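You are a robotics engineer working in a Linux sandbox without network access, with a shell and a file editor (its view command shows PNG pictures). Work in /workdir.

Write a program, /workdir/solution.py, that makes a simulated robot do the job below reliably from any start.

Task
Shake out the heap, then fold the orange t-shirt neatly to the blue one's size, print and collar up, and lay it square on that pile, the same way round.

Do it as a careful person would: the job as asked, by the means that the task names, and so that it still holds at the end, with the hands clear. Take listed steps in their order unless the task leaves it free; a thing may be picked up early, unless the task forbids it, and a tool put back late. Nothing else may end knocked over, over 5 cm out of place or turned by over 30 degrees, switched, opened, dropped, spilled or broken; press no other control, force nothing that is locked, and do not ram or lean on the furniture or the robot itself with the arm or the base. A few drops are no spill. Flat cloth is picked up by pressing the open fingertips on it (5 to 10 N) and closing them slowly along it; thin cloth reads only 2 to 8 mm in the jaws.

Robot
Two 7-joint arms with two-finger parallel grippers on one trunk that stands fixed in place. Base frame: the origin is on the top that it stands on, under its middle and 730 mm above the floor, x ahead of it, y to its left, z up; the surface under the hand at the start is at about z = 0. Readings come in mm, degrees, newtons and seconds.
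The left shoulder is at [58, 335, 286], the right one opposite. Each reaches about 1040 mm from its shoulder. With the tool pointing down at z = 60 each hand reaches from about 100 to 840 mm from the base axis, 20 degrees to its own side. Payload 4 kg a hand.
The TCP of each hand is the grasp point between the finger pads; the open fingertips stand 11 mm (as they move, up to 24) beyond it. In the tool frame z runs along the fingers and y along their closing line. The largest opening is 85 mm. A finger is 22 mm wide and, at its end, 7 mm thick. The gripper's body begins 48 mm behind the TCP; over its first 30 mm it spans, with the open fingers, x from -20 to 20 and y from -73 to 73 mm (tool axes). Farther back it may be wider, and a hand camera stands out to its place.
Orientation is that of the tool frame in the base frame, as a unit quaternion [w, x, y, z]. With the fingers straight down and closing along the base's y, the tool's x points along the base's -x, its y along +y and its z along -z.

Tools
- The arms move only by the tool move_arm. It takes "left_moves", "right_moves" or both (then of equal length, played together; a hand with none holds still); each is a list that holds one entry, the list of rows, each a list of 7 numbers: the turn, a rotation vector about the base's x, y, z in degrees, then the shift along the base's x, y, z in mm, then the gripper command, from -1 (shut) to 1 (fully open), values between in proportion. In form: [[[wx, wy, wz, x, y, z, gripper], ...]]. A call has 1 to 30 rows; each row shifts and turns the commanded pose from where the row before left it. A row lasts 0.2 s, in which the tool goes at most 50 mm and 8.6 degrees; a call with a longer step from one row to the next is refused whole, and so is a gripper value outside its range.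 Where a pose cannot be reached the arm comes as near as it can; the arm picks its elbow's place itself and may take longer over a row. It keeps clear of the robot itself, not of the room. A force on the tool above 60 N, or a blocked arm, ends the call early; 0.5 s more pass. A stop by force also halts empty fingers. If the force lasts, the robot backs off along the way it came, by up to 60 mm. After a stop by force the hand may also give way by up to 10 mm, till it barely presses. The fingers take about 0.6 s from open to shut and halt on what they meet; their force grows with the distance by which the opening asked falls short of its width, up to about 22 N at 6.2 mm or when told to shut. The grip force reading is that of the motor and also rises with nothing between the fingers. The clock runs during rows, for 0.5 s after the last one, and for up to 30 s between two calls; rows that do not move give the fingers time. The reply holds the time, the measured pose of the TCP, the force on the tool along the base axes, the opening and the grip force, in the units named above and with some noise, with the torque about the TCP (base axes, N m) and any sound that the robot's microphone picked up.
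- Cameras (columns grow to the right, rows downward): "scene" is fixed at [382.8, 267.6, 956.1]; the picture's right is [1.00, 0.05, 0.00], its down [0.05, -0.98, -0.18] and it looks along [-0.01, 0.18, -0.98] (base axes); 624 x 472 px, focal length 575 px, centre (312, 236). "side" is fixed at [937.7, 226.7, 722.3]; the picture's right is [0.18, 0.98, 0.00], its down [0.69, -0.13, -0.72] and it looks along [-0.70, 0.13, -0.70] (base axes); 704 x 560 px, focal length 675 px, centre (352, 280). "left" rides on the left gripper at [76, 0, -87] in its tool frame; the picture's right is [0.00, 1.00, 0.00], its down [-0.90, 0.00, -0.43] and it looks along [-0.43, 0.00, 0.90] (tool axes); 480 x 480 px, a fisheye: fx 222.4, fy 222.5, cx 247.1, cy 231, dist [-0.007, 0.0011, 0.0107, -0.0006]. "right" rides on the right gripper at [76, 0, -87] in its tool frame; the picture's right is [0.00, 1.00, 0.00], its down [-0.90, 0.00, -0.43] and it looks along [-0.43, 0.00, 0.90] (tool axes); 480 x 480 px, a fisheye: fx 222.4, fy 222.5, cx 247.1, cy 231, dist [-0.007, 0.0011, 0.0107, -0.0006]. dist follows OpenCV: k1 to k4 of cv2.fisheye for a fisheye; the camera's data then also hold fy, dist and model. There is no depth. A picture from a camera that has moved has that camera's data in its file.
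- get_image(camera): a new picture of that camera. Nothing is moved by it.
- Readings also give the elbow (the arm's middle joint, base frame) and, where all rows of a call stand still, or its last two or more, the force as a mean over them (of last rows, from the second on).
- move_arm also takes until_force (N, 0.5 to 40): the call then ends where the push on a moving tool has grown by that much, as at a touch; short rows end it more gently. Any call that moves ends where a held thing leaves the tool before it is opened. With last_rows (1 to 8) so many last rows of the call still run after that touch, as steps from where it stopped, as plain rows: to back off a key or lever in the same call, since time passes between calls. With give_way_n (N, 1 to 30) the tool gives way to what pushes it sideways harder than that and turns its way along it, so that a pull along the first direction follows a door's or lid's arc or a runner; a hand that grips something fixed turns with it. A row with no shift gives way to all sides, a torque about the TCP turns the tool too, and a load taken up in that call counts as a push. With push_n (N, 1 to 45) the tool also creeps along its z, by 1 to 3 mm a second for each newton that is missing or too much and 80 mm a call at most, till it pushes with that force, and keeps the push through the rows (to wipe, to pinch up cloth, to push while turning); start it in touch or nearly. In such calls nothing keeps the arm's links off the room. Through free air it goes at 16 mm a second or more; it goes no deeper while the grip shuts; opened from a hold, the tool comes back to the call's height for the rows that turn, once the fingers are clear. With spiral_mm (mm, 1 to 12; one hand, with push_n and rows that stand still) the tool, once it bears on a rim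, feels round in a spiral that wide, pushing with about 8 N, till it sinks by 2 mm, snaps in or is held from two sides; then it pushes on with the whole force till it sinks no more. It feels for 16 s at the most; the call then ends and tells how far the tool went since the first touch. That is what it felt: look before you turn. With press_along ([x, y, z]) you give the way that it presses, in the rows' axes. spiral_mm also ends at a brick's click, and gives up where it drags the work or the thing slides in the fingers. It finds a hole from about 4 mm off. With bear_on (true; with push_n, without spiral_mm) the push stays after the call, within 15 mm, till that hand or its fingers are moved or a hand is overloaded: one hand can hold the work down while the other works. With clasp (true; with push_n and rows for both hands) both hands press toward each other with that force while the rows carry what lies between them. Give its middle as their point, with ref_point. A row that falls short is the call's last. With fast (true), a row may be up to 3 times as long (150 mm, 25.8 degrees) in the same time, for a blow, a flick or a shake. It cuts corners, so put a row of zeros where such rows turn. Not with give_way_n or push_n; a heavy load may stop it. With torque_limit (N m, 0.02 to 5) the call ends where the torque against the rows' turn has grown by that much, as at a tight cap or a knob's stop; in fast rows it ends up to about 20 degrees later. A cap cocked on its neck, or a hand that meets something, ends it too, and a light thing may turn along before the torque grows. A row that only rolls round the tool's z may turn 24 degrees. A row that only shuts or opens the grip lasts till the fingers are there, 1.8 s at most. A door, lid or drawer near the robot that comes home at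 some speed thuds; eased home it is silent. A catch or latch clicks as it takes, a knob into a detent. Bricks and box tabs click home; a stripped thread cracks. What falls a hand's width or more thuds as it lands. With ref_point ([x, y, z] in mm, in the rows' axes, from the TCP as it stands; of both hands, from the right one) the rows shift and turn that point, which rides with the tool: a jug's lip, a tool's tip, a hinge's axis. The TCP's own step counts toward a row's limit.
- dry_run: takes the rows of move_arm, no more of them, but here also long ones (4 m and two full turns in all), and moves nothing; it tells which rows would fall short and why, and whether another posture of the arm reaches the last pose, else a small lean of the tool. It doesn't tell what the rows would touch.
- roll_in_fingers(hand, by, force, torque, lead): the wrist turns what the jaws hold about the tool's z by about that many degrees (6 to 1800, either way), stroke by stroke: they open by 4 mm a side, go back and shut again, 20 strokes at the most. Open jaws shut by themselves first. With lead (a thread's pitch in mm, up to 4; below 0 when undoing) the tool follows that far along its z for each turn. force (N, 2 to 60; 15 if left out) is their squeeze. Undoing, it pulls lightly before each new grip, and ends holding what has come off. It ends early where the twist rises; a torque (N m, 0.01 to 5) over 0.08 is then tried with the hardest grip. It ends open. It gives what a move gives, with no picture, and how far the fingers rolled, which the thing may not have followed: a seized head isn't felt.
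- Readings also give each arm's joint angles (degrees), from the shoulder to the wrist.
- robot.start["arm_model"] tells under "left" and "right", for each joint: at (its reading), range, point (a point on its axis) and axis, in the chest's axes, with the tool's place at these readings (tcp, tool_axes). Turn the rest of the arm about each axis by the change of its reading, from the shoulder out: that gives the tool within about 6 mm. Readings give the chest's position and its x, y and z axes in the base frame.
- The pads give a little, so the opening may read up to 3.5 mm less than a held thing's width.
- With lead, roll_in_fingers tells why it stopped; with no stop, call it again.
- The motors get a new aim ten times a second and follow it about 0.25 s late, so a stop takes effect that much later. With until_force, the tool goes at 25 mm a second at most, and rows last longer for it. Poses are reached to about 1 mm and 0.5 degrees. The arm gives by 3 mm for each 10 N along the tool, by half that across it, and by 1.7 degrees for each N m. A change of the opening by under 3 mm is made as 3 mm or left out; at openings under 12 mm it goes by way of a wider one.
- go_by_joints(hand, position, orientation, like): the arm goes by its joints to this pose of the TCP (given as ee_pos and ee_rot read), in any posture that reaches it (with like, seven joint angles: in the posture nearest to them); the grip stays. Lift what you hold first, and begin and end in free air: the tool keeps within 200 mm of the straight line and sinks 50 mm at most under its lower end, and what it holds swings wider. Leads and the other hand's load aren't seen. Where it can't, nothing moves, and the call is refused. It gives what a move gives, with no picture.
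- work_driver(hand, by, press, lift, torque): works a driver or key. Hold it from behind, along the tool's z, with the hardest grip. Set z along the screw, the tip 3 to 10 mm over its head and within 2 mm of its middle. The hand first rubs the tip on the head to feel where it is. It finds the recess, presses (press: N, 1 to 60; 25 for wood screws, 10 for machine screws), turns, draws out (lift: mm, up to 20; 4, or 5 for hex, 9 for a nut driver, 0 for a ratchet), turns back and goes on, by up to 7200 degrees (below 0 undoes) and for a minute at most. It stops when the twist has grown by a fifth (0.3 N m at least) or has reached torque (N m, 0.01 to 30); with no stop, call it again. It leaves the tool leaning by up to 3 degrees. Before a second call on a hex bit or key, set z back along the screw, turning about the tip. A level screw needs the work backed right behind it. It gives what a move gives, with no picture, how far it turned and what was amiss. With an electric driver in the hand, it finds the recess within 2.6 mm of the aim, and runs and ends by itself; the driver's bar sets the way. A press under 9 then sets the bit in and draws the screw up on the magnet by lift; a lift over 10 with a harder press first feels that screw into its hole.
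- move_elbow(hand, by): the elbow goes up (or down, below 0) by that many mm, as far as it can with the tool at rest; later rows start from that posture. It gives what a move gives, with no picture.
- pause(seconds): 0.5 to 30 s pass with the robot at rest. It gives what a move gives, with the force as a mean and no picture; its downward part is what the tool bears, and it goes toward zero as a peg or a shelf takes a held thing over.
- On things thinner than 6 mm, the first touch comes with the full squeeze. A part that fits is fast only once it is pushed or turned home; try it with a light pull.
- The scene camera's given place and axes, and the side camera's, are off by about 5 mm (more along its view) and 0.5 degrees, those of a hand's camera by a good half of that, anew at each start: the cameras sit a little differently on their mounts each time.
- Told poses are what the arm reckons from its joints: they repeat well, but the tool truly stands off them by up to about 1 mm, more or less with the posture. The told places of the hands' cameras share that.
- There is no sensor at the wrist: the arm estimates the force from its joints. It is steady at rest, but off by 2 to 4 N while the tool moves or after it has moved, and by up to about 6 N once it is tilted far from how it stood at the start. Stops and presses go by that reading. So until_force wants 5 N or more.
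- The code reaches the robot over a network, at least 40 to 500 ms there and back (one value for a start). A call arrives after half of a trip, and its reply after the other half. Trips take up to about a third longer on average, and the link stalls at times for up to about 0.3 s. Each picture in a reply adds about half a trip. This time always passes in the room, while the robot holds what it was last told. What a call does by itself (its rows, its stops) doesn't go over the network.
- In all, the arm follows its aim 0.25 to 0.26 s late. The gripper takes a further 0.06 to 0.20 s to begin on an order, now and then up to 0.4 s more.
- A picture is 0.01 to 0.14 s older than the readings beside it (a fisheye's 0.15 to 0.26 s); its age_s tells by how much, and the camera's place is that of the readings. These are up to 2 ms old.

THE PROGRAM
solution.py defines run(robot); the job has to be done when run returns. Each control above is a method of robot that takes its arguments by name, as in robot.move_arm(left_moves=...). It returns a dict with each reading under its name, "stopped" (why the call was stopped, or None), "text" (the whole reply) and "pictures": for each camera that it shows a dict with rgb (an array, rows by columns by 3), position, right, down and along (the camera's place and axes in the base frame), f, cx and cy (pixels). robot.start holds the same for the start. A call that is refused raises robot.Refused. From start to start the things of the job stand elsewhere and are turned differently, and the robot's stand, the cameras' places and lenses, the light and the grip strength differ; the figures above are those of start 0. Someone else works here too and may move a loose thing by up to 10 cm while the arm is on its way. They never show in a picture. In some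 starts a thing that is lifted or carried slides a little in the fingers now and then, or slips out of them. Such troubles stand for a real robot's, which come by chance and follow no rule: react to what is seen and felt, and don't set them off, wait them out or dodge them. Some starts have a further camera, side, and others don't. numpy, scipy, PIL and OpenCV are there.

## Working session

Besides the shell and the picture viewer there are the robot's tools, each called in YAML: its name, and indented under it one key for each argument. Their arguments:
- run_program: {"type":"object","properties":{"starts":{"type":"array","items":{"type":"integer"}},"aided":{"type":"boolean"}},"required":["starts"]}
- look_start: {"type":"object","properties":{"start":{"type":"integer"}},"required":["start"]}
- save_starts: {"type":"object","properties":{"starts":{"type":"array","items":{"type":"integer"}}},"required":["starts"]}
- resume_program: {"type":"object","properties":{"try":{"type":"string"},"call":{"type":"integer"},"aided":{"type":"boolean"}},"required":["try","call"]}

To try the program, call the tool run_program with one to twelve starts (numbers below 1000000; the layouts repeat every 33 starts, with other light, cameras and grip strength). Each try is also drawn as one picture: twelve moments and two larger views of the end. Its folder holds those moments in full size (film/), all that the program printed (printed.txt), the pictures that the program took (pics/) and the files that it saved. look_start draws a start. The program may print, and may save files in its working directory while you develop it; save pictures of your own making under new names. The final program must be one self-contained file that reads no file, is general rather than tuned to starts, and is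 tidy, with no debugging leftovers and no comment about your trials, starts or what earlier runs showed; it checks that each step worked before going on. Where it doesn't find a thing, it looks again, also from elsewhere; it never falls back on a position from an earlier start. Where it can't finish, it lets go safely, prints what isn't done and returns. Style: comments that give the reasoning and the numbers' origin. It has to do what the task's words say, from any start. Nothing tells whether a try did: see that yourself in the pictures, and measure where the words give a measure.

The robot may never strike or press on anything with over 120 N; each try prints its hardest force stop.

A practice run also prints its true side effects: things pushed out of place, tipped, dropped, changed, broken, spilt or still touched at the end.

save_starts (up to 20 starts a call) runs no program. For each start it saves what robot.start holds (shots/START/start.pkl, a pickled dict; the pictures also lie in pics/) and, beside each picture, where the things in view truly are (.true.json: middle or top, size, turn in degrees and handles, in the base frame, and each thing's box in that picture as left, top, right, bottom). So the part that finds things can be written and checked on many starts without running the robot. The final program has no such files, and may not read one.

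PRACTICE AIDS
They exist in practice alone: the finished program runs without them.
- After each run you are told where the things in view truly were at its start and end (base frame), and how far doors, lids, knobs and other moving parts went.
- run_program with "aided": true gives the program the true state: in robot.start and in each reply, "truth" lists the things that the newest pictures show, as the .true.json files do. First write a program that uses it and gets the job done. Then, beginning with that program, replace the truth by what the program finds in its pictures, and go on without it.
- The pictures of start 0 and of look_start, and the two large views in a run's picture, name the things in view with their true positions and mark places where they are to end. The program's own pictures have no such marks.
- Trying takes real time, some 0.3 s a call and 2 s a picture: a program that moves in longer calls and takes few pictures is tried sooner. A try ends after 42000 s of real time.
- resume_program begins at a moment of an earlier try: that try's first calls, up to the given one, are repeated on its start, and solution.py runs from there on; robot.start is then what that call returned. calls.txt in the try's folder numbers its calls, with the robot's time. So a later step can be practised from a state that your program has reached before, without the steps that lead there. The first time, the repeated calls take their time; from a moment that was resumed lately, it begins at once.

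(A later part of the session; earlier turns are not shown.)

```bash
cd /workdir; cat src/a_geometry.py src/b_vision.py
```

```text
"""Shake out a t-shirt, fold it to the size of the folded ones and lay it on their pile.

The shirt is only ever gripped while it lies on the table, and each step is
chosen from what the two hand cameras see there:

  heap             lift it by a tip, shake it and trail it out: its far end is a corner
  two far corners  stretch it between the hands, shake it, lay it down: the hem lies open
  hem              take both its corners and lay the shirt flat, print down
  flat shirt       fold both sides in, then the hem up
  packet           take it by the fold and lay it on the pile, which turns the print up

Lengths are in mm, angles in degrees and forces in N, all in the base frame.
"""
import contextlib
import itertools

import cv2
import numpy as np
from scipy import ndimage
from scipy.spatial import cKDTree
from scipy.spatial.transform import Rotation
from scipy.stats import siegelslopes

HANDS = ("left", "right")


class Setback(Exception):
    """A step did not work; the hands let go and the job goes on from what is seen."""


class NoRoom(Setback):
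    """The arms have no safe way to make a step; nothing has moved."""


class Stuck(Exception):
    """The job cannot be finished."""


# ---------------------------------------------------------------- plane geometry

def length(v):
    return np.linalg.norm(v, axis=-1)


def unit(v):
    return v / (length(v)[..., None] + 1e-9)


def dot(a, b):
    return np.sum(a * b, axis=-1)


def bearing(v):
    return np.degrees(np.arctan2(v[..., 1], v[..., 0]))


def toward(angle):
    return np.stack([np.cos(np.radians(angle)), np.sin(np.radians(angle))], -1)


def right_of(v):
    return np.stack([v[..., 1], -v[..., 0]], -1)


def wrap(angle, period=360):
    return (angle + period / 2) % period - period / 2


def placed(points, origin, axis):
    """Points given as (across, along) in a frame at origin whose 'along' is axis."""
    points = np.asarray(points, float)
    return origin + points[..., :1] * right_of(axis) + points[..., 1:] * axis


def local(points, origin, axis):
    """The inverse of placed()."""
    return np.stack([dot(points - origin, right_of(axis)), dot(points - origin, axis)], -1)


def resampled(polygon, step):
    """Evenly spaced points along a closed polygon."""
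    ring = np.vstack([polygon, polygon[:1]]).astype(float)
    way = np.r_[0, np.cumsum(length(np.diff(ring, axis=0)))]
    at = np.arange(0, way[-1], step)
    return np.column_stack([np.interp(at, way, ring[:, k]) for k in (0, 1)])


def covering(polygon, step=50):
    """Points on and in a polygon."""
    polygon = np.asarray(polygon, np.float32)
    grid = itertools.product(*(np.arange(low, high, step, dtype=float) for low, high in zip(polygon.min(0), polygon.max(0))))
    return np.vstack([polygon, resampled(polygon, step), *(p for p in grid if cv2.pointPolygonTest(polygon, p, False) > 0)])


def excess(value, limit, scale):
    """A cost that is zero up to the limit and 1 at one scale beyond it."""
    return (np.maximum(value - limit, 0) / scale) ** 2


# ---------------------------------------------------------------- maps of the table

# Maps cover what the arms reach, in cells of about one hand camera pixel.
CELL = 2.0
MAP_CORNER = np.array([-200.0, -950.0])
MAP_XY = MAP_CORNER + CELL * np.stack(np.meshgrid(np.arange(620), np.arange(950)), -1)


def lookup(grid, points):
    cells = np.rint((points - MAP_CORNER) / CELL).astype(int)
    return grid[cells[..., 1].clip(0, grid.shape[0] - 1), cells[..., 0].clip(0, grid.shape[1] - 1)]


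def filled(polygon):
    mask = np.zeros(MAP_XY.shape[:2], np.uint8)
    cv2.fillPoly(mask, [np.rint((polygon - MAP_CORNER) / CELL).astype(np.int32)], 1)
    return mask > 0


def depth_inside(mask):
    """Distance from the mask's border, negative outside it."""
    inner, outer = (cv2.distanceTransform(m.astype(np.uint8), cv2.DIST_L2, 5) for m in (mask, ~mask))
    return CELL * np.clip(np.where(mask, inner - 0.5, 0.5 - outer), -1000, 1000)


def disc(diameter):
    cells = int(diameter / CELL) | 1
    return cv2.getStructuringElement(cv2.MORPH_ELLIPSE, (cells, cells))


def opened(mask, diameter):
    return cv2.morphologyEx(mask.astype(np.uint8), cv2.MORPH_OPEN, disc(diameter)) > 0


def closed(mask, diameter):
    return cv2.morphologyEx(mask.astype(np.uint8), cv2.MORPH_CLOSE, disc(diameter)) > 0


def area(mask):
    return mask.sum() * CELL ** 2


def main_patch(mask, within):
    """The connected patch that covers most of 'within', with its holes filled."""
    labels, _ = ndimage.label(mask)
    counts = np.bincount(labels[within & mask], minlength=1)
    if not counts.any():
        return np.zeros_like(mask)
    return ndimage.binary_fill_holes(labels == counts.argmax())


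def outline(mask):
    rings, _ = cv2.findContours(mask.astype(np.uint8), cv2.RETR_EXTERNAL, cv2.CHAIN_APPROX_NONE)
    return MAP_CORNER + CELL * max(rings, key=cv2.contourArea)[:, 0]


def hull(points):
    return cv2.convexHull(points.astype(np.float32))[:, 0].astype(float)


# ---------------------------------------------------------------- seeing

class View:
    """A hand camera's picture, sorted by colour and laid onto level planes."""

    def __init__(self, picture, obstacles=()):
        self.camera, self.pixels = picture, {}
        rgb = cv2.GaussianBlur(np.asarray(picture["rgb"], np.float32), (0, 0), 0.8) + 3
        # Colour ratios don't change with shade; taken against the wood's, nor with the light.
        red = np.log(rgb[..., 0] / rgb[..., 1])
        warm = np.log(rgb[..., 0] / rgb[..., 2])
        rows, columns = np.indices(red.shape)
        # The lens's circle, without the part that shows the hand's own fingers.
        clear = np.hypot(columns - picture["cx"], rows - picture["cy"]) < 1.06 * picture["f"]
        clear &= rows - picture["cy"] < np.where(np.abs(columns - picture["cx"]) < 125, 15, 60)
        clear = clear.astype(np.uint8)
        for *centre, radius in obstacles:
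            rim, ahead = self.project(centre + radius * unit(np.array(list(itertools.product((-1, 0, 1), repeat=3)))))
            if ahead.any():
                cv2.fillConvexPoly(clear, np.rint(hull(rim)).astype(np.int32), 0)
        woody = (clear > 0) & (red > 0.12) & (red < 0.46) & (warm - red > 0.24)
        wood_red, wood_warm = (np.median(red[woody]), np.median(warm[woody])) if woody.sum() > 2000 else (0.28, 0.75)
        red, warm = red - wood_red, warm - wood_warm
        # Against the wood the shirt is 0.35 redder, the floor 0.5 and the blue shirt 1.2 colder.
        # In blue light the ironing board's cover is over twice as bright, the floor about as bright.
        pale = np.log(rgb[..., 2] / np.median(rgb[woody if woody.any() else ~woody, 2])) - 0.5
        self.layers = {"clear": clear - 0.5, "pale": pale, "orange": red - 0.17, "blue": -0.68 - warm,
                       "wood": np.minimum(0.11 - np.abs(red - 0.02), 0.24 - np.abs(warm))}

    def project(self, points):
        """Pixels of points in the fisheye picture, and whether they lie in its field."""
        camera = self.camera
        ray = points - np.asarray(camera["position"])
        x, y, z = (ray @ np.asarray(camera[axis]) for axis in ("right", "down", "along"))
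        off_axis = np.hypot(x, y) + 1e-9
        angle = np.arctan2(off_axis, z)
        scale = angle * np.polyval([*camera["dist"][::-1], 1], np.minimum(angle, 1.3) ** 2) / off_axis
        return np.stack([camera["cx"] + camera["f"] * scale * x, camera["cy"] + camera["fy"] * scale * y], -1), angle < 1.3

    def laid(self, z, *images):
        if z not in self.pixels:
            self.pixels[z] = self.project(np.dstack([MAP_XY, np.full(MAP_XY.shape[:2], z)]))[0].astype(np.float32)
        return [cv2.remap(image.astype(np.float32), self.pixels[z], None, cv2.INTER_LINEAR, borderValue=-1)
                for image in images]

    def shows(self, colour, z):
        """Maps of where the plane at height z has that colour, and of where it is seen at all."""
        score, clear = self.laid(z, self.layers[colour], self.layers["clear"])
        return (score > 0) & (clear > 0), clear > 0


def agreed(views, colour, z, within):
    """The patch of that colour at height z on which the views agree.

    Their borders are averaged where they differ by no more than the cameras'
    mounting error (4 mm each). A larger difference is the parallax of something
    higher, and there the innermost border is the true one.
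    """
    depths = []
    for view in views:
        mask, seen = view.shows(colour, z)
        patch = closed(main_patch(closed(opened(mask, 6), 10), within), 26)
        patch = ndimage.binary_fill_holes(patch)
        depth = np.where(patch, depth_inside(patch | ~seen), depth_inside(patch))
        depths.append(np.ma.array(depth, mask=~(seen | patch)))
    depths = np.ma.stack(depths)
    return main_patch(np.minimum(depths.mean(0), depths.min(0) + 4).filled(-1) > 0, within)


def print_on(views, colour, z, patch):
    """The print is what lacks the cloth's colour well inside its outline."""
    inner = depth_inside(patch) > 14
    return max((inner & seen & ~mask for mask, seen in (view.shows(colour, z) for view in views)), key=area)


def seen_whole(views, z, patch):
    seen = np.any([view.shows("clear", z)[1] for view in views], 0)
    return (lookup(depth_inside(seen), outline(patch)) > 5).mean() > 0.95


class Box:
    """The rectangle of a folded shirt; its axis points from the fold to the collar."""

    def __init__(self, mask, collar_way):
        self.mask = mask
        rim = outline(mask)
        sides = toward(cv2.minAreaRect(rim.astype(np.float32))[2] + np.arange(0, 360, 90))
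        self.axis = sides[np.argmax(sides @ collar_way)]
        self.centre = MAP_XY[mask].mean(0)
        # The two long sides give the direction better than the rounded corners do.
        for _ in range(3):
            s, t = local(rim, self.centre, self.axis).T
            middle = np.abs(t) < 0.32 * np.ptp(t)
            (slope_a, left), (slope_b, right) = (siegelslopes(s[middle & side], t[middle & side]) for side in (s < 0, s > 0))
            fold = np.median(t[(t < 0) & (np.abs(s) < 0.4 * (right - left))])
            collar = np.percentile(t, 97)
            self.centre = placed([(left + right) / 2, (fold + collar) / 2], self.centre, self.axis)
            self.axis = unit(placed([(slope_a + slope_b) / 2, 1], 0, self.axis))
        self.size = np.array([right - left, collar - fold]) + CELL
        self.sticks_out = (np.abs(local(rim, self.centre, self.axis)) - self.size / 2).max()
        self.fullness = area(mask) / self.size.prod()

    def point(self, across, along):
        """A point in shares of the size, from -0.5 to 0.5."""
        return placed(self.size * (across, along), self.centre, self.axis)

    def section(self, along):
        """The middle and the width of the cloth at that share of the length."""
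        s, t = local(MAP_XY[self.mask], self.point(0, along), self.axis).T
        left, right = np.percentile(s[np.abs(t) < 12], (0.5, 99.5))
        return placed(((left + right) / 2, 0), self.point(0, along), self.axis), right - left + CELL

    def shape(self):
        return self.size * [(-.5, -.5), (.5, -.5), (.5, .5), (-.5, .5)]

    def corners(self):
        return placed(self.shape(), self.centre, self.axis)


# The pile is two folded shirts of 21 mm each.
PILE_TOP = 42.0


def find_folded(views, colour, z, mask):
    """A folded shirt that shows its print, which lies in the half away from the collar."""
    if area(mask) < 150 ** 2 or not seen_whole(views, z, mask):
        return None
    marks = print_on(views, colour, z, mask)
    if not 500 < area(marks) < 12000:  # the whole print covers about 6000 mm2
        return None
    box = Box(mask, unit(MAP_XY[mask].mean(0) - MAP_XY[marks].mean(0)))
    centred = abs(local(MAP_XY[marks].mean(0), box.centre, box.axis)[0]) < 22
    return box if centred and 0.85 < box.fullness < 1.1 else None


# Half the outline of the shirt lying flat, as (across, along) from the middle of its hem,
# measured in the hand cameras' pictures.
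HEM_CORNER, ARMPIT, CUFF_LOW, CUFF_TOP = (158, 0), (158, 250), (205, 250), (246, 330)
SHOULDER, COLLAR_END, NAPE = (155, 386), (50, 433), (0, 424)
HALF_SHIRT = np.array([HEM_CORNER, ARMPIT, CUFF_LOW, CUFF_TOP, SHOULDER, COLLAR_END], float)
SHIRT = np.vstack([HALF_SHIRT, [NAPE], HALF_SHIRT[::-1] * (-1, 1)])
SHIRT_RIM = resampled(SHIRT, 8)
ON_BODY = np.abs(SHIRT_RIM[:, 0]) <= ARMPIT[0]
SHIRT_LENGTH = COLLAR_END[1]


def matched(origin, axis, tree, weights=1.0, rounds=15):
    """Move the shirt's outline rigidly onto the nearest points of a seen outline."""
    for reach in np.geomspace(40, 8, rounds):
        distance, nearest = tree.query(placed(SHIRT_RIM, origin, axis))
        trust = weights / (1 + (distance / reach) ** 2)
        model_mean, seen_mean = (np.average(p, 0, trust) for p in (SHIRT_RIM, tree.data[nearest]))
        model, seen = SHIRT_RIM - model_mean, tree.data[nearest] - seen_mean
        axis = unit(trust @ (model[:, 1:] * seen - model[:, :1] * right_of(seen)))
        origin = seen_mean - placed(model_mean, 0, axis)
    return origin, axis


class Cloth:
    """What is seen of the orange shirt."""

    def __init__(self, views, mask, z):
        self.mask = mask
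        self.rim = resampled(outline(mask), 3)
        self.tree = cKDTree(self.rim)
        self.depth = depth_inside(mask)
        self.centre = MAP_XY[mask].mean(0)
        self.print_up = area(print_on(views, "orange", z, mask)) > 300
        middle = SHIRT_RIM.mean(0)
        fits = [matched(self.centre - placed(middle, 0, axis), axis, self.tree) for axis in toward(np.arange(0, 360, 30))]
        shapes = [filled(placed(SHIRT, *fit)) for fit in fits]
        overlaps = [(shape & mask).sum() / (shape | mask).sum() for shape in shapes]
        self.overlap = max(overlaps)
        self.origin, self.axis = matched(*fits[np.argmax(overlaps)], self.tree, ON_BODY)

    def flat(self):
        """The body lies open. A cuff may be turned over, as long as it stays outside the side fold."""
        missing = -lookup(self.depth, placed(SHIRT_RIM[ON_BODY], self.origin, self.axis))
        across = local(self.rim, self.origin, self.axis)[:, 0]
        return (self.overlap > 0.85 and missing.max() < 22 and missing.mean() < 8
                and min(across.max(), -across.min()) > ARMPIT[0] + 20)

    def tips(self):
        """Corners of the outline, their outward directions and the share of cloth round them."""
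        corners = cv2.approxPolyDP(hull(self.rim).astype(np.float32), 6, True)[:, 0].astype(float)
        cells = MAP_XY[self.mask]
        near = [cells[length(cells - corner) < 45] for corner in corners]
        outward = unit(corners - [part.mean(0) for part in near])
        bluntness = np.array([len(part) for part in near]) * CELL ** 2 / (np.pi * 45 ** 2)
        return corners, outward, bluntness

    def hems(self):
        """Straight edges of the hem's length between two square corners, as (corners, inward)."""
        if self.flat():
            return [(placed([HEM_CORNER, np.negative(HEM_CORNER)], self.origin, self.axis), self.axis)]
        corners, _, _ = self.tips()
        found = []
        for a, b in itertools.permutations(corners, 2):
            half, middle, inward = length(b - a) / 2, (a + b) / 2, -right_of(unit(b - a))
            if not (0.83 < half / HEM_CORNER[0] < 1.03 and lookup(self.depth, middle + 40 * inward) > 15
                    and ((self.rim - middle) @ inward).max() > ARMPIT[1]):
                continue
            edge = [(s, 0) for s in np.linspace(-half, half, 12)]
            sides = [(s, t) for s in (-half, half) for t in (15, 30, 45, 60, 75, 90)]
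            error = np.sqrt(np.mean(lookup(self.depth, placed(edge + sides, middle, inward)) ** 2))
            if error < 17:
                found.append((error, np.array([a, b]), inward))
        return [hem[1:] for hem in sorted(found, key=lambda hem: hem[0])]
```

```bash
cd /workdir; cat src/c_arms.py
```

```text
# ---------------------------------------------------------------- a model of the arms

# From robot.start["arm_model"]; the shut fingertips stand 24 mm beyond the TCP.
SHOULDERS = np.array([[60.0, 330.0, 286.0], [60.0, -330.0, 286.0]])
UPPER_ARM, FOREARM, TIP = 421.0, 314.0, 24.3
WRIST_TO_TIP = 309.5 + TIP
# The elbow's range keeps the wrist 243 to 735 mm from the shoulder, and the wrist bends
# by 117 degrees at most; these leave a margin.
NEAREST, FARTHEST, MOST_BEND = 275.0, 712.0, 104.0
# Nearer than this to the upright through the shoulder, the wrist makes the elbow swing round.
OVERHEAD = 60.0

# A pose is 7 numbers: the place of the shut fingertips, the bearing of the tool's x
# (the camera's side), the lean of the fingers from straight down as a vector, the opening.
XY, XYZ, Z, HEADING, LEAN, WIDTH = slice(0, 2), slice(0, 3), 2, 3, slice(4, 6), 6
UPRIGHT = np.zeros(2)


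def pose(xy, z, heading, lean=UPRIGHT, width=0.0):
    xy = np.asarray(xy, float)
    parts = xy[..., 0], xy[..., 1], z, heading, lean[..., 0], lean[..., 1], width
    return np.stack(np.broadcast_arrays(*parts), -1)


def altered(q, z=None, width=None, shift=UPRIGHT):
    return pose(q[..., XY] + shift, q[..., Z] if z is None else z, q[..., HEADING], q[..., LEAN],
                q[..., WIDTH] if width is None else width)


def track(*poses):
    """One hand's poses in a row; leading axes number alternatives."""
    return np.stack(np.broadcast_arrays(*poses), -2)


HOVER, TOUCH, SHUT, CARRY = 0, 1, 2, 3  # the steps that a pinching hand's track begins with

# Open jaws stand this wide: enough to gather a grip of cloth, and slim beside the other hand.
JAWS = 45.0
# An idle hand waits ahead of its own shoulder and outward, higher than the hands start.
PARKED = np.array([pose((400, 490), 360, 25, width=JAWS), pose((400, -490), 360, -25, width=JAWS)])


def orientation(q):
    flat = q.reshape(-1, 7)
    lean = Rotation.from_rotvec(np.c_[right_of(flat[:, LEAN]), np.zeros(len(flat))], degrees=True)
    return lean * Rotation.from_euler("xz", np.c_[np.full(len(flat), 180), flat[:, HEADING]], degrees=True)


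def finger_axis(q):
    tilt = np.radians(length(q[..., LEAN]))[..., None]
    return np.concatenate([unit(q[..., LEAN]) * np.sin(tilt), -np.cos(tilt)], -1)


def azimuth(hand, xy):
    return bearing(xy - SHOULDERS[hand, XY])


def angle_between(a, b):
    return np.degrees(np.arccos(dot(unit(a), unit(b)).clip(-1, 1)))


def raised_elbow(hand, wrist):
    line = wrist - SHOULDERS[hand]
    span = length(line).clip(150, UPPER_ARM + FOREARM - 1)[..., None]
    line = unit(line)
    along = (span ** 2 + UPPER_ARM ** 2 - FOREARM ** 2) / (2 * span)
    up = unit([0, 0, 1] - line * line[..., 2:])
    return SHOULDERS[hand] + along * line + np.sqrt(UPPER_ARM ** 2 - along ** 2) * up


def within_reach(hand, q, line=None):
    """The pose with the fingers leant, along a line if given, just so far that elbow and wrist stay in range."""
    q = q.copy()
    outward = unit(q[..., XY] - SHOULDERS[hand, XY])
    line = outward if line is None else line * np.sign(dot(line, outward))[..., None]
    for _ in range(8):
        fingers = finger_axis(q)
        wrist = q[..., XYZ] - WRIST_TO_TIP * fingers
        span = length(wrist - SHOULDERS[hand])
        bend = angle_between(wrist - raised_elbow(hand, wrist), fingers)
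        ahead = dot(wrist[..., XY] - SHOULDERS[hand, XY], outward)
        easing = np.minimum(0.6 * (bend - MOST_BEND), np.degrees((ahead - OVERHEAD) / WRIST_TO_TIP)).clip(0)
        more = np.degrees((span - span.clip(NEAREST, FARTHEST)) / WRIST_TO_TIP) + easing
        q[..., LEAN] += line * more.clip(-12, 12)[..., None]
    return q


def posture(hand, q):
    """Tool axes, wrist and elbow of an arm that holds its elbow up."""
    axes = orientation(q).as_matrix().reshape(q.shape[:-1] + (3, 3))
    wrist = q[..., XYZ] - WRIST_TO_TIP * axes[..., 2]
    return axes, wrist, raised_elbow(hand, wrist)


# An arm as a chain of balls: four on the upper arm, two on the forearm, then those of the hand as
# (x, y and z from the wrist, share of the opening added to y, radius): its body, two cameras, two fingers.
HAND_BALLS = np.array([(0, 0, 0, 0, 58), (0, 0, 80, 0, 48), (0, 0, 160, 0, 48), (0, 0, 220, 0, 42),
                       (76, 0, 222, 0, 28), (-50, 0, 150, 0, 35)]
                      + [(0, side * y, z, side * share, radius) for side in (1, -1)
                         for y, z, share, radius in ((42, 238, 0.06, 25), (15, 281, 0.5, 19), (1, 322, 0.5, 12))])
BALL_RADII = np.r_[55, 55, 55, 65, 50, 50, HAND_BALLS[:, 4]]
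UPPER, LOWER, HAND = slice(0, 3), slice(3, None), slice(7, None)
# The two arms' columns and the camera post between them.
FIXED_BALLS = np.array([[x, y, z, 50] for x, y, _ in SHOULDERS for z in range(30, 300, 64)]
                       + [[0, 0, 30, 48]] + [[0, 0, z, 28] for z in range(90, 900, 60)], float)


def shortening(width):
    """The fingers swing on links of 57 mm, so open ones end higher than shut ones."""
    return 57 - np.sqrt(57 ** 2 - (width / 2 - 5.5) ** 2)


def balls(hand, axes, wrist, elbow, width):
    shoulder = SHOULDERS[hand]
    arm = np.stack([shoulder + (elbow - shoulder) * k for k in (0.25, 0.5, 0.75, 1)]
                   + [elbow + (wrist - elbow) * k for k in (1 / 3, 2 / 3)], -2)
    share, width = HAND_BALLS[:, 3], width[..., None]
    parts = HAND_BALLS[:, XYZ] + np.stack([0 * share * width, share * width, -2 * np.abs(share) * shortening(width)], -1)
    return np.concatenate([arm, wrist[..., None, :] + parts @ np.swapaxes(axes, -1, -2)], -2).astype(np.float32)


def gap(a, radii_a, b, radii_b):
    b = b.astype(np.float32)
    squared = dot(a, a)[..., :, None] + dot(b, b)[..., None, :] - 2 * a @ np.swapaxes(b, -1, -2)
    return (np.sqrt(np.abs(squared)) - np.add.outer(radii_a, radii_b).astype(np.float32)).min((-1, -2))


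def clearance(body, obstacles):
    """The gap between an arm's balls and things given as (map of the distance from it, its height)."""
    return np.min([np.full(body.shape[:-1], 999.0)] + [
        np.hypot(lookup(distance, body[..., XY]).clip(0), (body[..., Z] - top).clip(0)) - BALL_RADII
        for distance, top in obstacles], (0, -1))


MOST_STRAIN = 12


def strain(plans, obstacles):
    """How awkward plans [..., hand, step, pose] are: under 1 is easy, over MOST_STRAIN is not tried."""
    between = [plans[..., :-1, :] + np.diff(plans, axis=-2) * k for k in (1 / 3, 2 / 3)]
    plans = np.concatenate([plans] + between, -2)
    cost, bodies = 0, []
    for hand in (0, 1):
        asked = plans[..., hand, :, :]
        q = within_reach(hand, asked)
        axes, wrist, elbow = posture(hand, q)
        body = balls(hand, axes, wrist, elbow, q[..., WIDTH])
        span = length(wrist - SHOULDERS[hand])
        bend = angle_between(wrist - elbow, axes[..., 2])
        ahead = dot(wrist[..., XY] - SHOULDERS[hand, XY], toward(azimuth(hand, q[..., XY])))
        hinge = np.cross(axes[..., 2], wrist - elbow)
        roll = q[..., HEADING] - azimuth(hand, q[..., XY])
        roll += wrap(np.degrees(np.arctan2(-dot(hinge, axes[..., 0]), dot(hinge, axes[..., 1]))) - roll)
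        # Leant along their closing line, open fingers don't both reach the table.
        pinching = (q[..., Z] < 8) * (q[..., WIDTH] > 40)
        uneven = np.abs(dot(q[..., LEAN] - asked[..., LEAN], axes[..., XY, 1])) * pinching
        lean = length(q[..., LEAN])
        cost = (cost + excess(span, FARTHEST + 3, 5) + excess(-span, 3 - NEAREST, 8) + excess(OVERHEAD - ahead, -50, 20)
                + excess(bend, MOST_BEND + 1, 3) + excess(-bend, -22, 14)  # a straight wrist is singular
                + excess(np.abs(roll), 145, 8) + excess(np.abs(roll), 60, 300)  # joint 7 ends at 175
                + excess(lean, 0, 35) + excess(lean * pinching, 20, 6) + excess(uneven, 0, 1.5)
                + excess(-gap(body[..., LOWER, :], BALL_RADII[LOWER], FIXED_BALLS[:, XYZ], FIXED_BALLS[:, 3]), -40, 7.5)
                + excess(-gap(body[..., HAND, :], BALL_RADII[HAND], body[..., UPPER, :], BALL_RADII[UPPER]), -30, 11)
                + excess(-clearance(body, obstacles), -8, 2.3))
        bodies.append(body)
    cost = cost + excess(-gap(bodies[0], BALL_RADII, bodies[1], BALL_RADII), -70, 15)
    return 0.85 * cost.max(-1) + 0.15 * cost.mean(-1)


def both(hand, own, other):
    """Plans from the track of one hand and that of the other."""
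    pair = np.broadcast_arrays(own, other)
    return np.stack(pair[::-1] if hand else pair, -3)


def either_way(first, second):
    """Plans with each hand on either track."""
    return np.stack([both(0, first, second), both(1, first, second)])


def alone(own):
    """Plans with either hand on the track and the other one parked."""
    return np.stack([both(hand, own, PARKED[1 - hand]) for hand in (0, 1)])


def pinching_hands(plans):
    """Which hands of plans [..., hand, step, pose] begin by coming down on the cloth."""
    return plans[..., HOVER, Z] - plans[..., :SHUT, Z].min(-1) > 50


def wrist_choices(plans):
    """Four versions of each plan, and which of them are distinct.

    The jaws work the same half a turn on, so a pinching hand has a choice of its two mildest rolls.
    Where it has to lean, it does so about its closing line, so that both fingers touch down.
    """
    plans, free = plans.copy(), pinching_hands(plans)
    flips = np.zeros((2,) + plans.shape)
    for hand in (0, 1):
        own = plans[..., hand, :, :][free[..., hand]]
        if len(own):
            touch = own[:, TOUCH]
            lean = within_reach(hand, touch, toward(touch[:, HEADING]))[:, LEAN] - touch[:, LEAN]
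            lean = unit(lean) * length(lean).clip(0, 45)[:, None]
            own[:, :CARRY, LEAN] += lean[:, None]
            own[:, :CARRY, Z] += corner_drop(lean)[:, None]
            roll = own[..., HEADING] - azimuth(hand, own[..., XY])
            middle = (roll.max(-1) + roll.min(-1))[:, None] / 2
            own[..., HEADING] += wrap(middle, 180) - middle
            plans[..., hand, :, :][free[..., hand]] = own
            flips[hand][..., hand, :, HEADING][free[..., hand]] = -np.copysign(180, wrap(middle, 180))
    return (np.stack([plans, plans + flips[0], plans + flips[1], plans + flips[0] + flips[1]]),
            np.stack([np.ones_like(free[..., 0]), free[..., 0], free[..., 1], free.all(-1)]))


def corner_drop(lean):
    """How much lower than its middle a leant fingertip's corner is; the tip's flat is 14 mm wide."""
    return 7 * np.radians(length(lean))


# ---------------------------------------------------------------- moving

TRAVEL = 85  # mm a row for empty hands in free air


class Arms:
    """Turns poses into rows and keeps track of what was last commanded."""

    def __init__(self, robot):
        self.robot = robot
        self.reading = robot.start
        self.obstacles = []
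        self.aim = np.array([self.measured(hand) for hand in (0, 1)])

    def read(self, hand, name):
        return np.array(self.reading[f"{HANDS[hand]}_{name}"], float)

    def joint_sense(self, hand):
        """The arms are mirrored: joints 1 and 7 of the left one count clockwise."""
        return 1 if hand else -1

    def measured(self, hand):
        turn = Rotation.from_quat(np.roll(self.read(hand, "ee_rot"), -1))
        axis = turn.apply([0, 0, 1])
        tip = self.read(hand, "ee_pos") + TIP * axis
        lean = unit(axis[XY]) * angle_between(axis, np.array([0, 0, -1.0]))
        upright = Rotation.from_rotvec([*right_of(-lean), 0], degrees=True) * turn
        about = azimuth(hand, tip[XY]) + self.joint_sense(hand) * self.read(hand, "joint angles")[6]
        heading = about + wrap(bearing(upright.apply([1, 0, 0])) - about)
        return pose(tip[XY], tip[Z], heading, lean, min(self.read(hand, "opening"), 85.0))

    def body(self, hand):
        q = self.measured(hand)
        return balls(hand, *posture(hand, q)[:2], self.read(hand, "elbow"), q[WIDTH])

    def approaches(self, goals):
        """Ways from here to goals [..., hand, pose]: straight, and with empty hands swinging apart to turn."""
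        here = np.broadcast_to(self.aim, goals.shape)
        halfway = (here + goals) / 2
        apart = pose((goals[..., XY] + PARKED[:, XY]) / 2, PARKED[:, Z], goals[..., HEADING], goals[..., LEAN], goals[..., WIDTH])
        return np.stack([track(here, via, goals) for via in (halfway, np.where(here[..., [WIDTH]] > 0, apart, halfway))])

    def rated(self, plans, from_here=False):
        """Plans [..., hand, step, pose] with the best rolls of the wrists, and their strain."""
        def rate(some):
            cost = strain(some, self.obstacles)
            fair = cost < 4 * MOST_STRAIN
            if from_here and fair.any():
                cost[fair] = np.maximum(cost[fair], strain(self.approaches(some[fair, :, 0]), self.obstacles).min(0))
            return cost

        choices, distinct = wrist_choices(plans)
        tried = choices[distinct]
        cost = np.full(distinct.shape, np.inf)
        cost[distinct] = np.concatenate([rate(tried[k:k + 100]) for k in range(0, len(tried), 100)])
        return np.take_along_axis(choices, cost.argmin(0)[None, ..., None, None, None], 0)[0], cost.min(0)

    def approach(self, plan):
        """The plan with the easier way to its first step put before it."""
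        ways = self.approaches(plan[:, 0])
        return np.concatenate([ways[(strain(ways, self.obstacles) + (0, 1)).argmin()][:, 1:2], plan], 1)

    def easiest(self, plans, extra=0.0, limit=MOST_STRAIN):
        """The safe plan with the least strain plus extra cost, and its index."""
        plans, cost = self.rated(plans, from_here=True)
        # A posture that is awkward already must not keep the arms from leaving it.
        limit = max(limit, strain(track(self.aim), self.obstacles) + 4)
        if cost.min() > limit:
            raise NoRoom("the arms have no room for the next step")
        best = np.unravel_index(np.where(cost > limit, np.inf, cost + extra).argmin(), cost.shape)
        return plans[best], best

    def holds(self, hand):
        """Empty jaws shut to 0.0 mm; a single layer of the shirt reads over 1 mm."""
        return self.aim[hand, WIDTH] == 0 and self.read(hand, "opening") > 0.6

    def steps(self, start, goal, stride, turn):
        """Poses [step, hand] from start to goal, at most a stride and a turn apart."""
        def at(shares):
            line = start + (goal - start) * shares[:, None, None]
            return np.stack([within_reach(hand, line[:, hand]) for hand in (0, 1)], 1)

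        shares = np.linspace(0, 1, 61)
        change = np.diff(at(shares), axis=0)
        swing = np.hypot(change[..., HEADING], length(change[..., LEAN]))
        effort = np.r_[0, np.cumsum(np.maximum(length(change[..., XYZ]) / stride, swing / turn).max(1) + 1e-9)]
        count = max(1, int(np.ceil(effort[-1] - 1e-3)))
        return at(np.interp(np.linspace(0, effort[-1], count + 1)[1:], effort, shares))

    def follow(self, plan, stride=48, fast=False, **options):
        """Move through plan [hand, step, pose]; stride is in mm a row, one value or one a step."""
        poses = [self.aim]
        goals = np.swapaxes(plan, 0, 1)
        for start, goal, pace in zip([self.aim, *goals], goals, np.broadcast_to(stride, len(goals))):
            poses.extend(self.steps(start, goal, pace, 13 if fast else 7.8))
        for hand, way in enumerate(np.swapaxes(poses, 0, 1)):
            gaps = clearance(balls(hand, *posture(hand, way), way[:, WIDTH]), self.obstacles)
            if gaps.min() < min(gaps[0], 0) - 3:
                raise NoRoom("something stands in the hands' way")
        rows, ends = [], []
        for before, after in zip(poses, poses[1:]):
            turn = (orientation(after) * orientation(before).inv()).as_rotvec(degrees=True)
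            shift = (after - before)[:, XYZ] - TIP * (finger_axis(after) - finger_axis(before))
            size = max(length(turn).max() / 8.5, length(shift).max() / 49.5) / (3 if fast else 1)
            parts = int(size) + 1
            grip = 5 * np.rint(after[:, WIDTH] / 5) / 42.5 - 1  # the jaws don't follow steps under 3 mm
            rows += [np.c_[turn / parts, shift / parts, grip]] * parts
            ends += [before + (after - before) * (k + 1) / parts for k in range(parts)]
        for first in range(0, len(rows), 30):
            part = np.array(rows[first:first + 30])
            self.reading = self.robot.move_arm(left_moves=[part[:, 0].tolist()], right_moves=[part[:, 1].tolist()],
                                               fast=fast, **options)
            self.aim = ends[first + len(part) - 1].copy()
            # A pressed hand gives 3 mm for 10 N, so 20 mm off means that the rows weren't played.
            missed = max(length(self.measured(hand)[XYZ] - self.aim[hand, XYZ]) for hand in (0, 1)) > 20
            if self.reading["stopped"] or missed or "out of reach" in self.reading["text"]:
                for hand in (0, 1):
                    self.aim[hand, :WIDTH] = self.measured(hand)[:WIDTH]
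                if self.reading["stopped"] or missed or first + 30 < len(rows):
                    return False
        return True

    def must_follow(self, plan, stride=48, fast=False):
        if not self.follow(plan, stride, fast):
            raise Setback(f"a move ended early ({self.reading['stopped'] or 'out of reach'})")

    def twisted(self, hand):
        """How far the joints along the upper arm and the forearm have wound up."""
        joints = np.abs(self.read(hand, "joint angles"))
        return max(joints[2], joints[4] - 30)

    def settle(self, hand, q):
        """Rolling the wrist makes the elbow drift sideways; take up a pose the way strain() expects it."""
        q = within_reach(hand, q)
        axes, wrist, elbow = posture(hand, q)
        if max(length(self.read(hand, "elbow") - elbow), length((self.aim[hand] - q)[XYZ]), self.twisted(hand)) < 45:
            return
        ahead = azimuth(hand, wrist[XY])
        upper, sense = elbow - SHOULDERS[hand], self.joint_sense(hand)
        like = [sense * ahead, np.degrees(np.arctan2(upper[XY] @ toward(ahead), upper[Z])), 0,
                angle_between(upper, wrist - elbow), 0, angle_between(wrist - elbow, axes[:, 2]),
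                sense * (q[HEADING] - ahead)]
        try:
            self.reading = self.robot.go_by_joints(
                hand=HANDS[hand], position=(q[XYZ] - TIP * axes[:, 2]).tolist(),
                orientation=np.roll(orientation(q).as_quat()[0], 1).tolist(), like=[float(a) for a in like])
        except self.robot.Refused:
            return
        self.aim[hand, :WIDTH] = self.measured(hand)[:WIDTH]
```

```bash
cd /workdir; cat src/d_scene.py; cat dev/ed.py; cat dev/mk.sh; cat /tmp/t.py; ls runs dev
```

```text
# ---------------------------------------------------------------- knowing the table

# From this height a hand camera takes in the whole flat shirt, at 2 mm a pixel.
EYE_HEIGHT = 490.0
# The middle of what both arms reach, then places round it to look at for what is missing.
MIDDLE = np.array([380.0, 0.0])
ELSEWHERE = np.array([MIDDLE, (400, 400), (450, -350), (650, 0), (200, 0)])
CLOTH_EDGE = 4.0  # the height of the shirt's outline where it lies on the table
# The ironing board's top is 131 mm above the table's; what stands on it begins 115 mm in and is 281 high.
BOARD_TOP, IRON_INSET, IRON_TOP = 131.0, 115.0, 281.0


class Scene:
    """What the hand cameras have shown so far of the table and the pile."""

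    def __init__(self, robot, arms):
        self.robot, self.arms = robot, arms
        self.votes, self.pale_votes = np.zeros((2, *MAP_XY.shape[:2]), int)
        self.table = self.blue = np.zeros(MAP_XY.shape[:2], bool)
        self.edge = self.things = self.lane = self.air = self.pile = None

    def photograph(self, hands):
        bodies = [np.c_[self.arms.body(hand), BALL_RADII + 10] for hand in (0, 1)]
        views = []
        for hand in hands:
            picture = self.robot.get_image(camera=HANDS[hand])["pictures"][HANDS[hand]]
            views.append(View(picture, np.vstack([bodies[1 - hand], bodies[hand][:2], FIXED_BALLS])))
        bare = False
        for view in views:
            wood, seen = view.shows("wood", 0)
            self.votes += 2 * wood.astype(int) - (seen & ~view.shows("orange", 0)[0])
            bare = bare | wood
            pale, seen = view.shows("pale", BOARD_TOP)
            self.pale_votes += 3 * pale.astype(int) - seen
        # The table top is convex, so the hull of its wood also spans what lies on it.
        wood = main_patch(opened(self.votes > 0, 24), length(MAP_XY - MIDDLE) < 400)
        if wood.any():
            self.table = filled(hull(outline(wood)))
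        blue = agreed(views, "blue", PILE_TOP - 6, self.table)  # its round edge is widest under the top
        self.blue = opened(self.table & (blue | self.blue & ~bare), 40)
        self.pile = find_folded(views, "blue", PILE_TOP - 6, filled(hull(outline(blue)))) if blue.any() else None
        if self.pile:
            self.pile.size += 12  # the last 6 mm of that edge are too dark to show their colour
        self.map_obstacles()
        return views

    def map_obstacles(self):
        """The ironing board stands right at that edge of the table beyond which it is pale."""
        board = np.full(MAP_XY.shape[:2], 999.0)
        if self.table.any():
            corners = cv2.approxPolyDP(hull(outline(self.table)).astype(np.float32), 8, True)[:, 0]
            for a, b in zip(corners, np.roll(corners, -1, 0)):
                out = right_of(unit(b - a))
                beyond = filled(np.array([a + 30 * out, b + 30 * out, b + 130 * out, a + 130 * out]))
                if length(b - a) > 300 and self.pale_votes[beyond].sum() > 0:
                    board = np.minimum(board, (a - MAP_XY) @ out)
        # The margins are the maps' error; under the blue shirt the green one sticks out by up to 10 mm.
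        self.arms.obstacles = [(board - 6, BOARD_TOP + 10), (board + IRON_INSET - 20, IRON_TOP + 10),
                               (-depth_inside(self.blue) - 8, PILE_TOP - 6)]
        columns = np.min([length(MAP_XY - ball[XY]) - ball[3] for ball in FIXED_BALLS if ball[Z] < 50], 0)
        self.air = np.minimum(board, columns + 20)
        # Cloth may lap over the table's edge or the pile a little, but never over the robot's columns.
        self.edge, self.things = depth_inside(self.table), np.minimum(3 * (columns - 10), -depth_inside(self.blue))
        # Sliding cloth pushes what it meets, but is stiff enough to stand out over the edge.
        self.lane = np.minimum(self.edge + 60, self.things)

    def look(self, target, hands=(0, 1)):
        """Photograph a place from as nearly above it as the arms allow."""
        offsets = np.vstack([[0, 0], *(radius * toward(np.arange(0, 360, 30)) for radius in (150, 280))])
        lean = -unit(offsets) * np.degrees(np.arctan(length(offsets) / EYE_HEIGHT))[:, None]
        stands, slants = [q[None] for q in self.arms.aim], [np.zeros(1)] * 2
        for hand in hands:
            q = pose(target + offsets, EYE_HEIGHT, azimuth(hand, target + offsets), lean, JAWS)
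            q[:, XYZ] += orientation(q).apply([-76, 0, 87 + TIP])  # from the camera to the fingertips
            stands[hand], slants[hand] = q, (length(offsets) / 280) ** 2
        plan, _ = self.arms.easiest(both(0, stands[0][:, None, None], stands[1][None, :, None]), np.add.outer(*slants))
        self.arms.follow(self.arms.approach(plan), TRAVEL, fast=True)
        for hand in hands:
            if not self.arms.reading["stopped"]:
                self.arms.settle(hand, plan[hand, -1])
        return self.photograph(hands)

    def survey(self):
        """Map the table round the robot; returns roughly where the orange shirt lies."""
        views = self.photograph((0, 1))
        views += self.look(MIDDLE)
        masks = [agreed([view], "orange", CLOTH_EDGE, self.table) for view in views]
        mask = max(masks, key=area)
        return MAP_XY[mask].mean(0) if mask.any() else MIDDLE

    def find_orange(self, near, z):
        """Views that show the whole orange shirt, and its patch."""
        for target in [near, *ELSEWHERE]:
            for _ in range(2):
                views = self.look(target)
                mask = agreed(views, "orange", z, self.table)
                if area(mask) < 80 ** 2:
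                    break
                if seen_whole(views, z, mask):
                    return views, mask
                target = MAP_XY[mask].mean(0)
        raise Stuck("the orange t-shirt is nowhere to be seen on the table")

    def find_cloth(self, near):
        return Cloth(*self.find_orange(near, CLOTH_EDGE), CLOTH_EDGE)

    def find_pile(self):
        for target in [MIDDLE, *ELSEWHERE]:
            self.look(0.8 * MAP_XY[self.blue].mean(0) + 0.2 * target if self.blue.any() else target)
            if self.pile:
                return self.pile
        raise Stuck("the folded blue t-shirt is nowhere to be seen")

    def crowding(self, points, margin=20):
        """A cost for points [..., point, xy] that come close to the table's edge or to a thing on it."""
        lack = np.maximum(margin - lookup(self.edge, points), np.maximum(margin, -10) - lookup(self.things, points))
        return excess(lack, 0, 8).max(-1)

    def room_along(self, shape, routes):
        """The least room round a shape that slides along routes [route, step, (x, y, bearing)]."""
        shares = np.linspace(0, 1, 13)[:, None, None, None]
        stands = (routes[:, :-1] + shares * np.diff(routes, axis=1))[..., None, :]
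        return lookup(self.lane, placed(shape, stands[..., XY], toward(stands[..., 2]))).min((0, 2, 3))

    def least_room(self, shape, start):
        """The room that a sliding shape has to keep, unless it has less to begin with."""
        return min(22, lookup(self.lane, placed(shape, start[XY], toward(start[2]))).min() - 5)

    def routes(self, shape, start, goals, costs):
        """Free routes on which a shape slides from start to one of the goals, each (x, y, bearing), and their costs.

        A route may also end at its corner, since one hand can't always go the whole way.
        """
        least = self.least_room(shape, start)
        best = np.argsort(costs + 1e6 * (self.room_along(shape, track(goals, goals)) <= least))[:12]
        goals, costs = np.tile(goals[best], (2, 1)), np.tile(costs[best], 2)
        goals[:, 2] = start[2] + (goals[:, 2] - start[2]) % 360 - np.repeat((0, 360), len(best))
        detours = np.vstack([[0, 0], *(radius * toward(np.arange(0, 360, 45)) for radius in (60, 130, 220))])
        corners = np.array([start + (goals - start) * (along, along, turned) + [*detour, 0]
                            for detour, along, turned in itertools.product(detours, (0, 0.5), (0, 0.5, 1))])
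        routes = track(start, corners, goals).reshape(-1, 3, 3)
        legs = length(np.diff(routes, axis=1) / (100, 100, 30))
        room = self.room_along(shape, routes)
        costs = np.tile(costs, len(corners)) + legs.sum(1) + excess(50 - room, 0, 10)
        free = np.flatnonzero(room > least)
        if not len(free):
            raise NoRoom("there is no free way to slide the shirt")
        best = free[costs[free].argsort()[:300]]
        return np.concatenate([routes[best], routes[best][:, [0, 1, 1]]]), np.r_[costs[best], costs[best] + 8 + legs[best, 1]]

    def snagging(self, left, right):
        """A cost for cloth that hangs between points [..., step, xy] and comes near the board or a column."""
        points = left[..., None, :] + (right - left)[..., None, :] * np.linspace(0, 1, 9)[:, None]
        return excess(25 - lookup(self.air, points), 0, 12).max((-1, -2))

    def sites(self, shape, count, margin=20):
        """The roomiest places for a shape near the arms' middle, as origins and axes."""
        grid = MIDDLE + np.array(list(itertools.product(range(-240, 241, 15), range(-360, 361, 15))))
        found = []
        for axis in toward(np.arange(0, 360, 15)):
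            origins = grid - placed(np.mean(shape, 0), 0, axis)
            cost = self.crowding(placed(shape, origins[:, None], axis), margin) + (length(grid - MIDDLE) / 200) ** 2
            for _ in range(count):
                best = cost.argmin()
                found.append([*origins[best], *axis, cost[best]])
                cost[length(grid - grid[best]) < 40] = np.inf
        found = np.array(found)
        found = found[found[:, 4] <= max(found[:, 4].min() + 30, np.sort(found[:, 4])[len(found) // 4])]
        return found[:, :2], found[:, 2:4]

    def good_sites(self, shape, margin, cost_at, origins, axes):
        """Origins and axes for a shape round those where cost_at(origins, axes) is least, and how crowded they are.

        Room is scarce, so the best of a coarse set of sites are shifted and turned a little, again and again.
        """
        nudges = np.array([(0, 0, 0), *np.eye(3), *-np.eye(3), *itertools.product((-0.7, 0.7), repeat=3)])
        for step in (36, 20, 10, None):
            crowding = self.crowding(placed(shape, origins[:, None], axes[:, None]), margin)
            if step is None:
                return origins, axes, crowding
            cost, best = cost_at(origins, axes) + crowding, []
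            for _ in range(6):  # the best, but not all alike
                best.append(cost.argmin())
                cost[length(origins - origins[best[-1]]) + 3 * angle_between(axes, axes[best[-1]]) < 2 * step] = np.inf
            origins = (origins[best, None] + step * nudges[:, XY]).reshape(-1, 2)
            axes = toward((bearing(axes[best, None]) + step / 4 * nudges[:, 2]).ravel())

    def best_site(self, shape, margin, plans_at):
        """The best plan that lays out a shape, and its axis; plans_at gives plans [choice, site] and extra costs."""
        def brushing(origins, axes):
            """Cloth never trails quite as planned, and what brushes along the pile turns the top shirt."""
            return excess(45 - lookup(self.things, placed(shape, origins[:, None], axes[:, None])).clip(0), 0, 22).max(-1)

        def cost_at(origins, axes):
            plans, extra = plans_at(origins, axes)
            cost = self.arms.rated(plans)[1]
            return (cost + extra + 100 * excess(cost, MOST_STRAIN - 2, 1)).min(0) + brushing(origins, axes)

        origins, axes, crowding = self.good_sites(shape, margin, cost_at, *self.sites(shape, 8, margin))
        plans, extra = plans_at(origins, axes)
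        plan, (_, site) = self.arms.easiest(plans, extra + crowding + brushing(origins, axes))
        return plan, axes[site]


def ed(p,*pairs):
    p='/workdir/'+p;s=open(p).read()
    for a,b in zip(pairs[::2],pairs[1::2]):
        if isinstance(a,tuple):
            i=s.index(a[0]);j=s.index(a[1],i) if a[1] else len(s);s=s[:i]+b+s[j:]
        else:
            assert a in s,a;s=s.replace(a,b)
    open(p,'w').write(s)
cd /workdir/dev; OMP_NUM_THREADS=1 python3 mock.py "$1" > /tmp/mock.out 2>&1; sed 's/, -[0-9]*,/,/' /tmp/mock.out | sort -n | uniq -c | cut -c7-190
import sys,glob,re,numpy as np
from seq import *
for run in ('012','013'):
  for d in sorted(glob.glob(f'../runs/{run}_start*')):
    log=open(d+'/log.txt').read();o=[]
    for m_ in re.finditer('RESULT',log):
        n=int(re.findall(r'box (\d+) ',log[:m_.start()])[-1]);D=load(f'{d}/look_{n:03d}.pkl');V=D['V'];z=54
        m=L.agreed(V,'orange',z,D['table']);b=L.Box(m,L.toward(D['B']['yaw']+90))
        k=L.agreed(V,'blue',36,D['table'])&D['table']
        o.append(int((np.abs(L.local(L.MAP_XY[k],b.centre,b.axis))-b.size/2).max()) if k.any() else '-')
    print(d.split('start')[1],o,end='; ')
dev:
base0.py
base1.py
base2.py
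bl.py
cache.py
cache_006.pkl
cache_007.pkl
cache_008.pkl
cr.py
cuffs.py
e1.py
e2.py
ed.py
exp.py
exp2.py
exp_008.py
fin.py
fit.py
flats.py
geo.py
hs.pkl
hs.py
hs2.py
kin.py
lay.py
layouts.pkl
lg.sh
lib.py
looks.py
m.png
m1.png
mk.sh
mock.py
mont.py
o1.png
o1.py
o2.py
o3.py
o4.py
ov0.png
ov1.png
overview.py
p1.py
pc.py
pick.py
pk.py
pl.py
prof.py
rel.py
res.py
res2.py
seq.py
show.py
sn.py
sn2.py
src_006
src_007
src_008
src_009
src_010
src_011
src_012
src_013
st.py
t1.py
t10.py
t11.py
t12.py
t2.py
t3.py
t4.py
t5.py
t6.py
t7.py
t8.py
t9.py
tail.py
tc.py
top.py
tz.py
v8.py
v9.py
variants.py
why.py
xf.py
z.py

runs:
003_start5
004_start14
004_start18
004_start21
004_start5
005_start14
005_start16
005_start18
005_start21
005_start38
005_start42
005_start47
005_start49
005_start5
005_start51
005_start54
005_start9
006_start66
006_start68
006_start69
006_start77
006_start80
006_start83
006_start88
006_start89
006_start91
006_start92
006_start95
006_start97
007_start100
007_start102
007_start107
007_start108
007_start110
007_start113
007_start115
007_start116
007_start117
007_start118
007_start120
007_start122
008_start11
008_start14
008_start16
008_start17
008_start19
008_start21
008_start22
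008_start23
008_start26
008_start3
008_start8
008_start9
009_start0
009_start1
009_start12
009_start15
009_start2
009_start20
009_start28
009_start30
009_start5
009_start6
009_start7
009_start9
010_start132
010_start133
010_start134
010_start135
010_start136
010_start138
010_start140
010_start144
010_start146
010_start151
010_start152
010_start158
011_start137
011_start139
011_start141
011_start143
011_start145
011_start147
011_start149
011_start154
011_start156
011_start159
011_start160
011_start166
012_start198
012_start199
012_start201
012_start202
012_start203
012_start204
012_start207
012_start213
012_start214
012_start220
012_start225
012_start226
013_start233
013_start239
013_start243
013_start245
013_start248
013_start249
013_start251
013_start254
013_start256
013_start260
013_start262
013_start263
```

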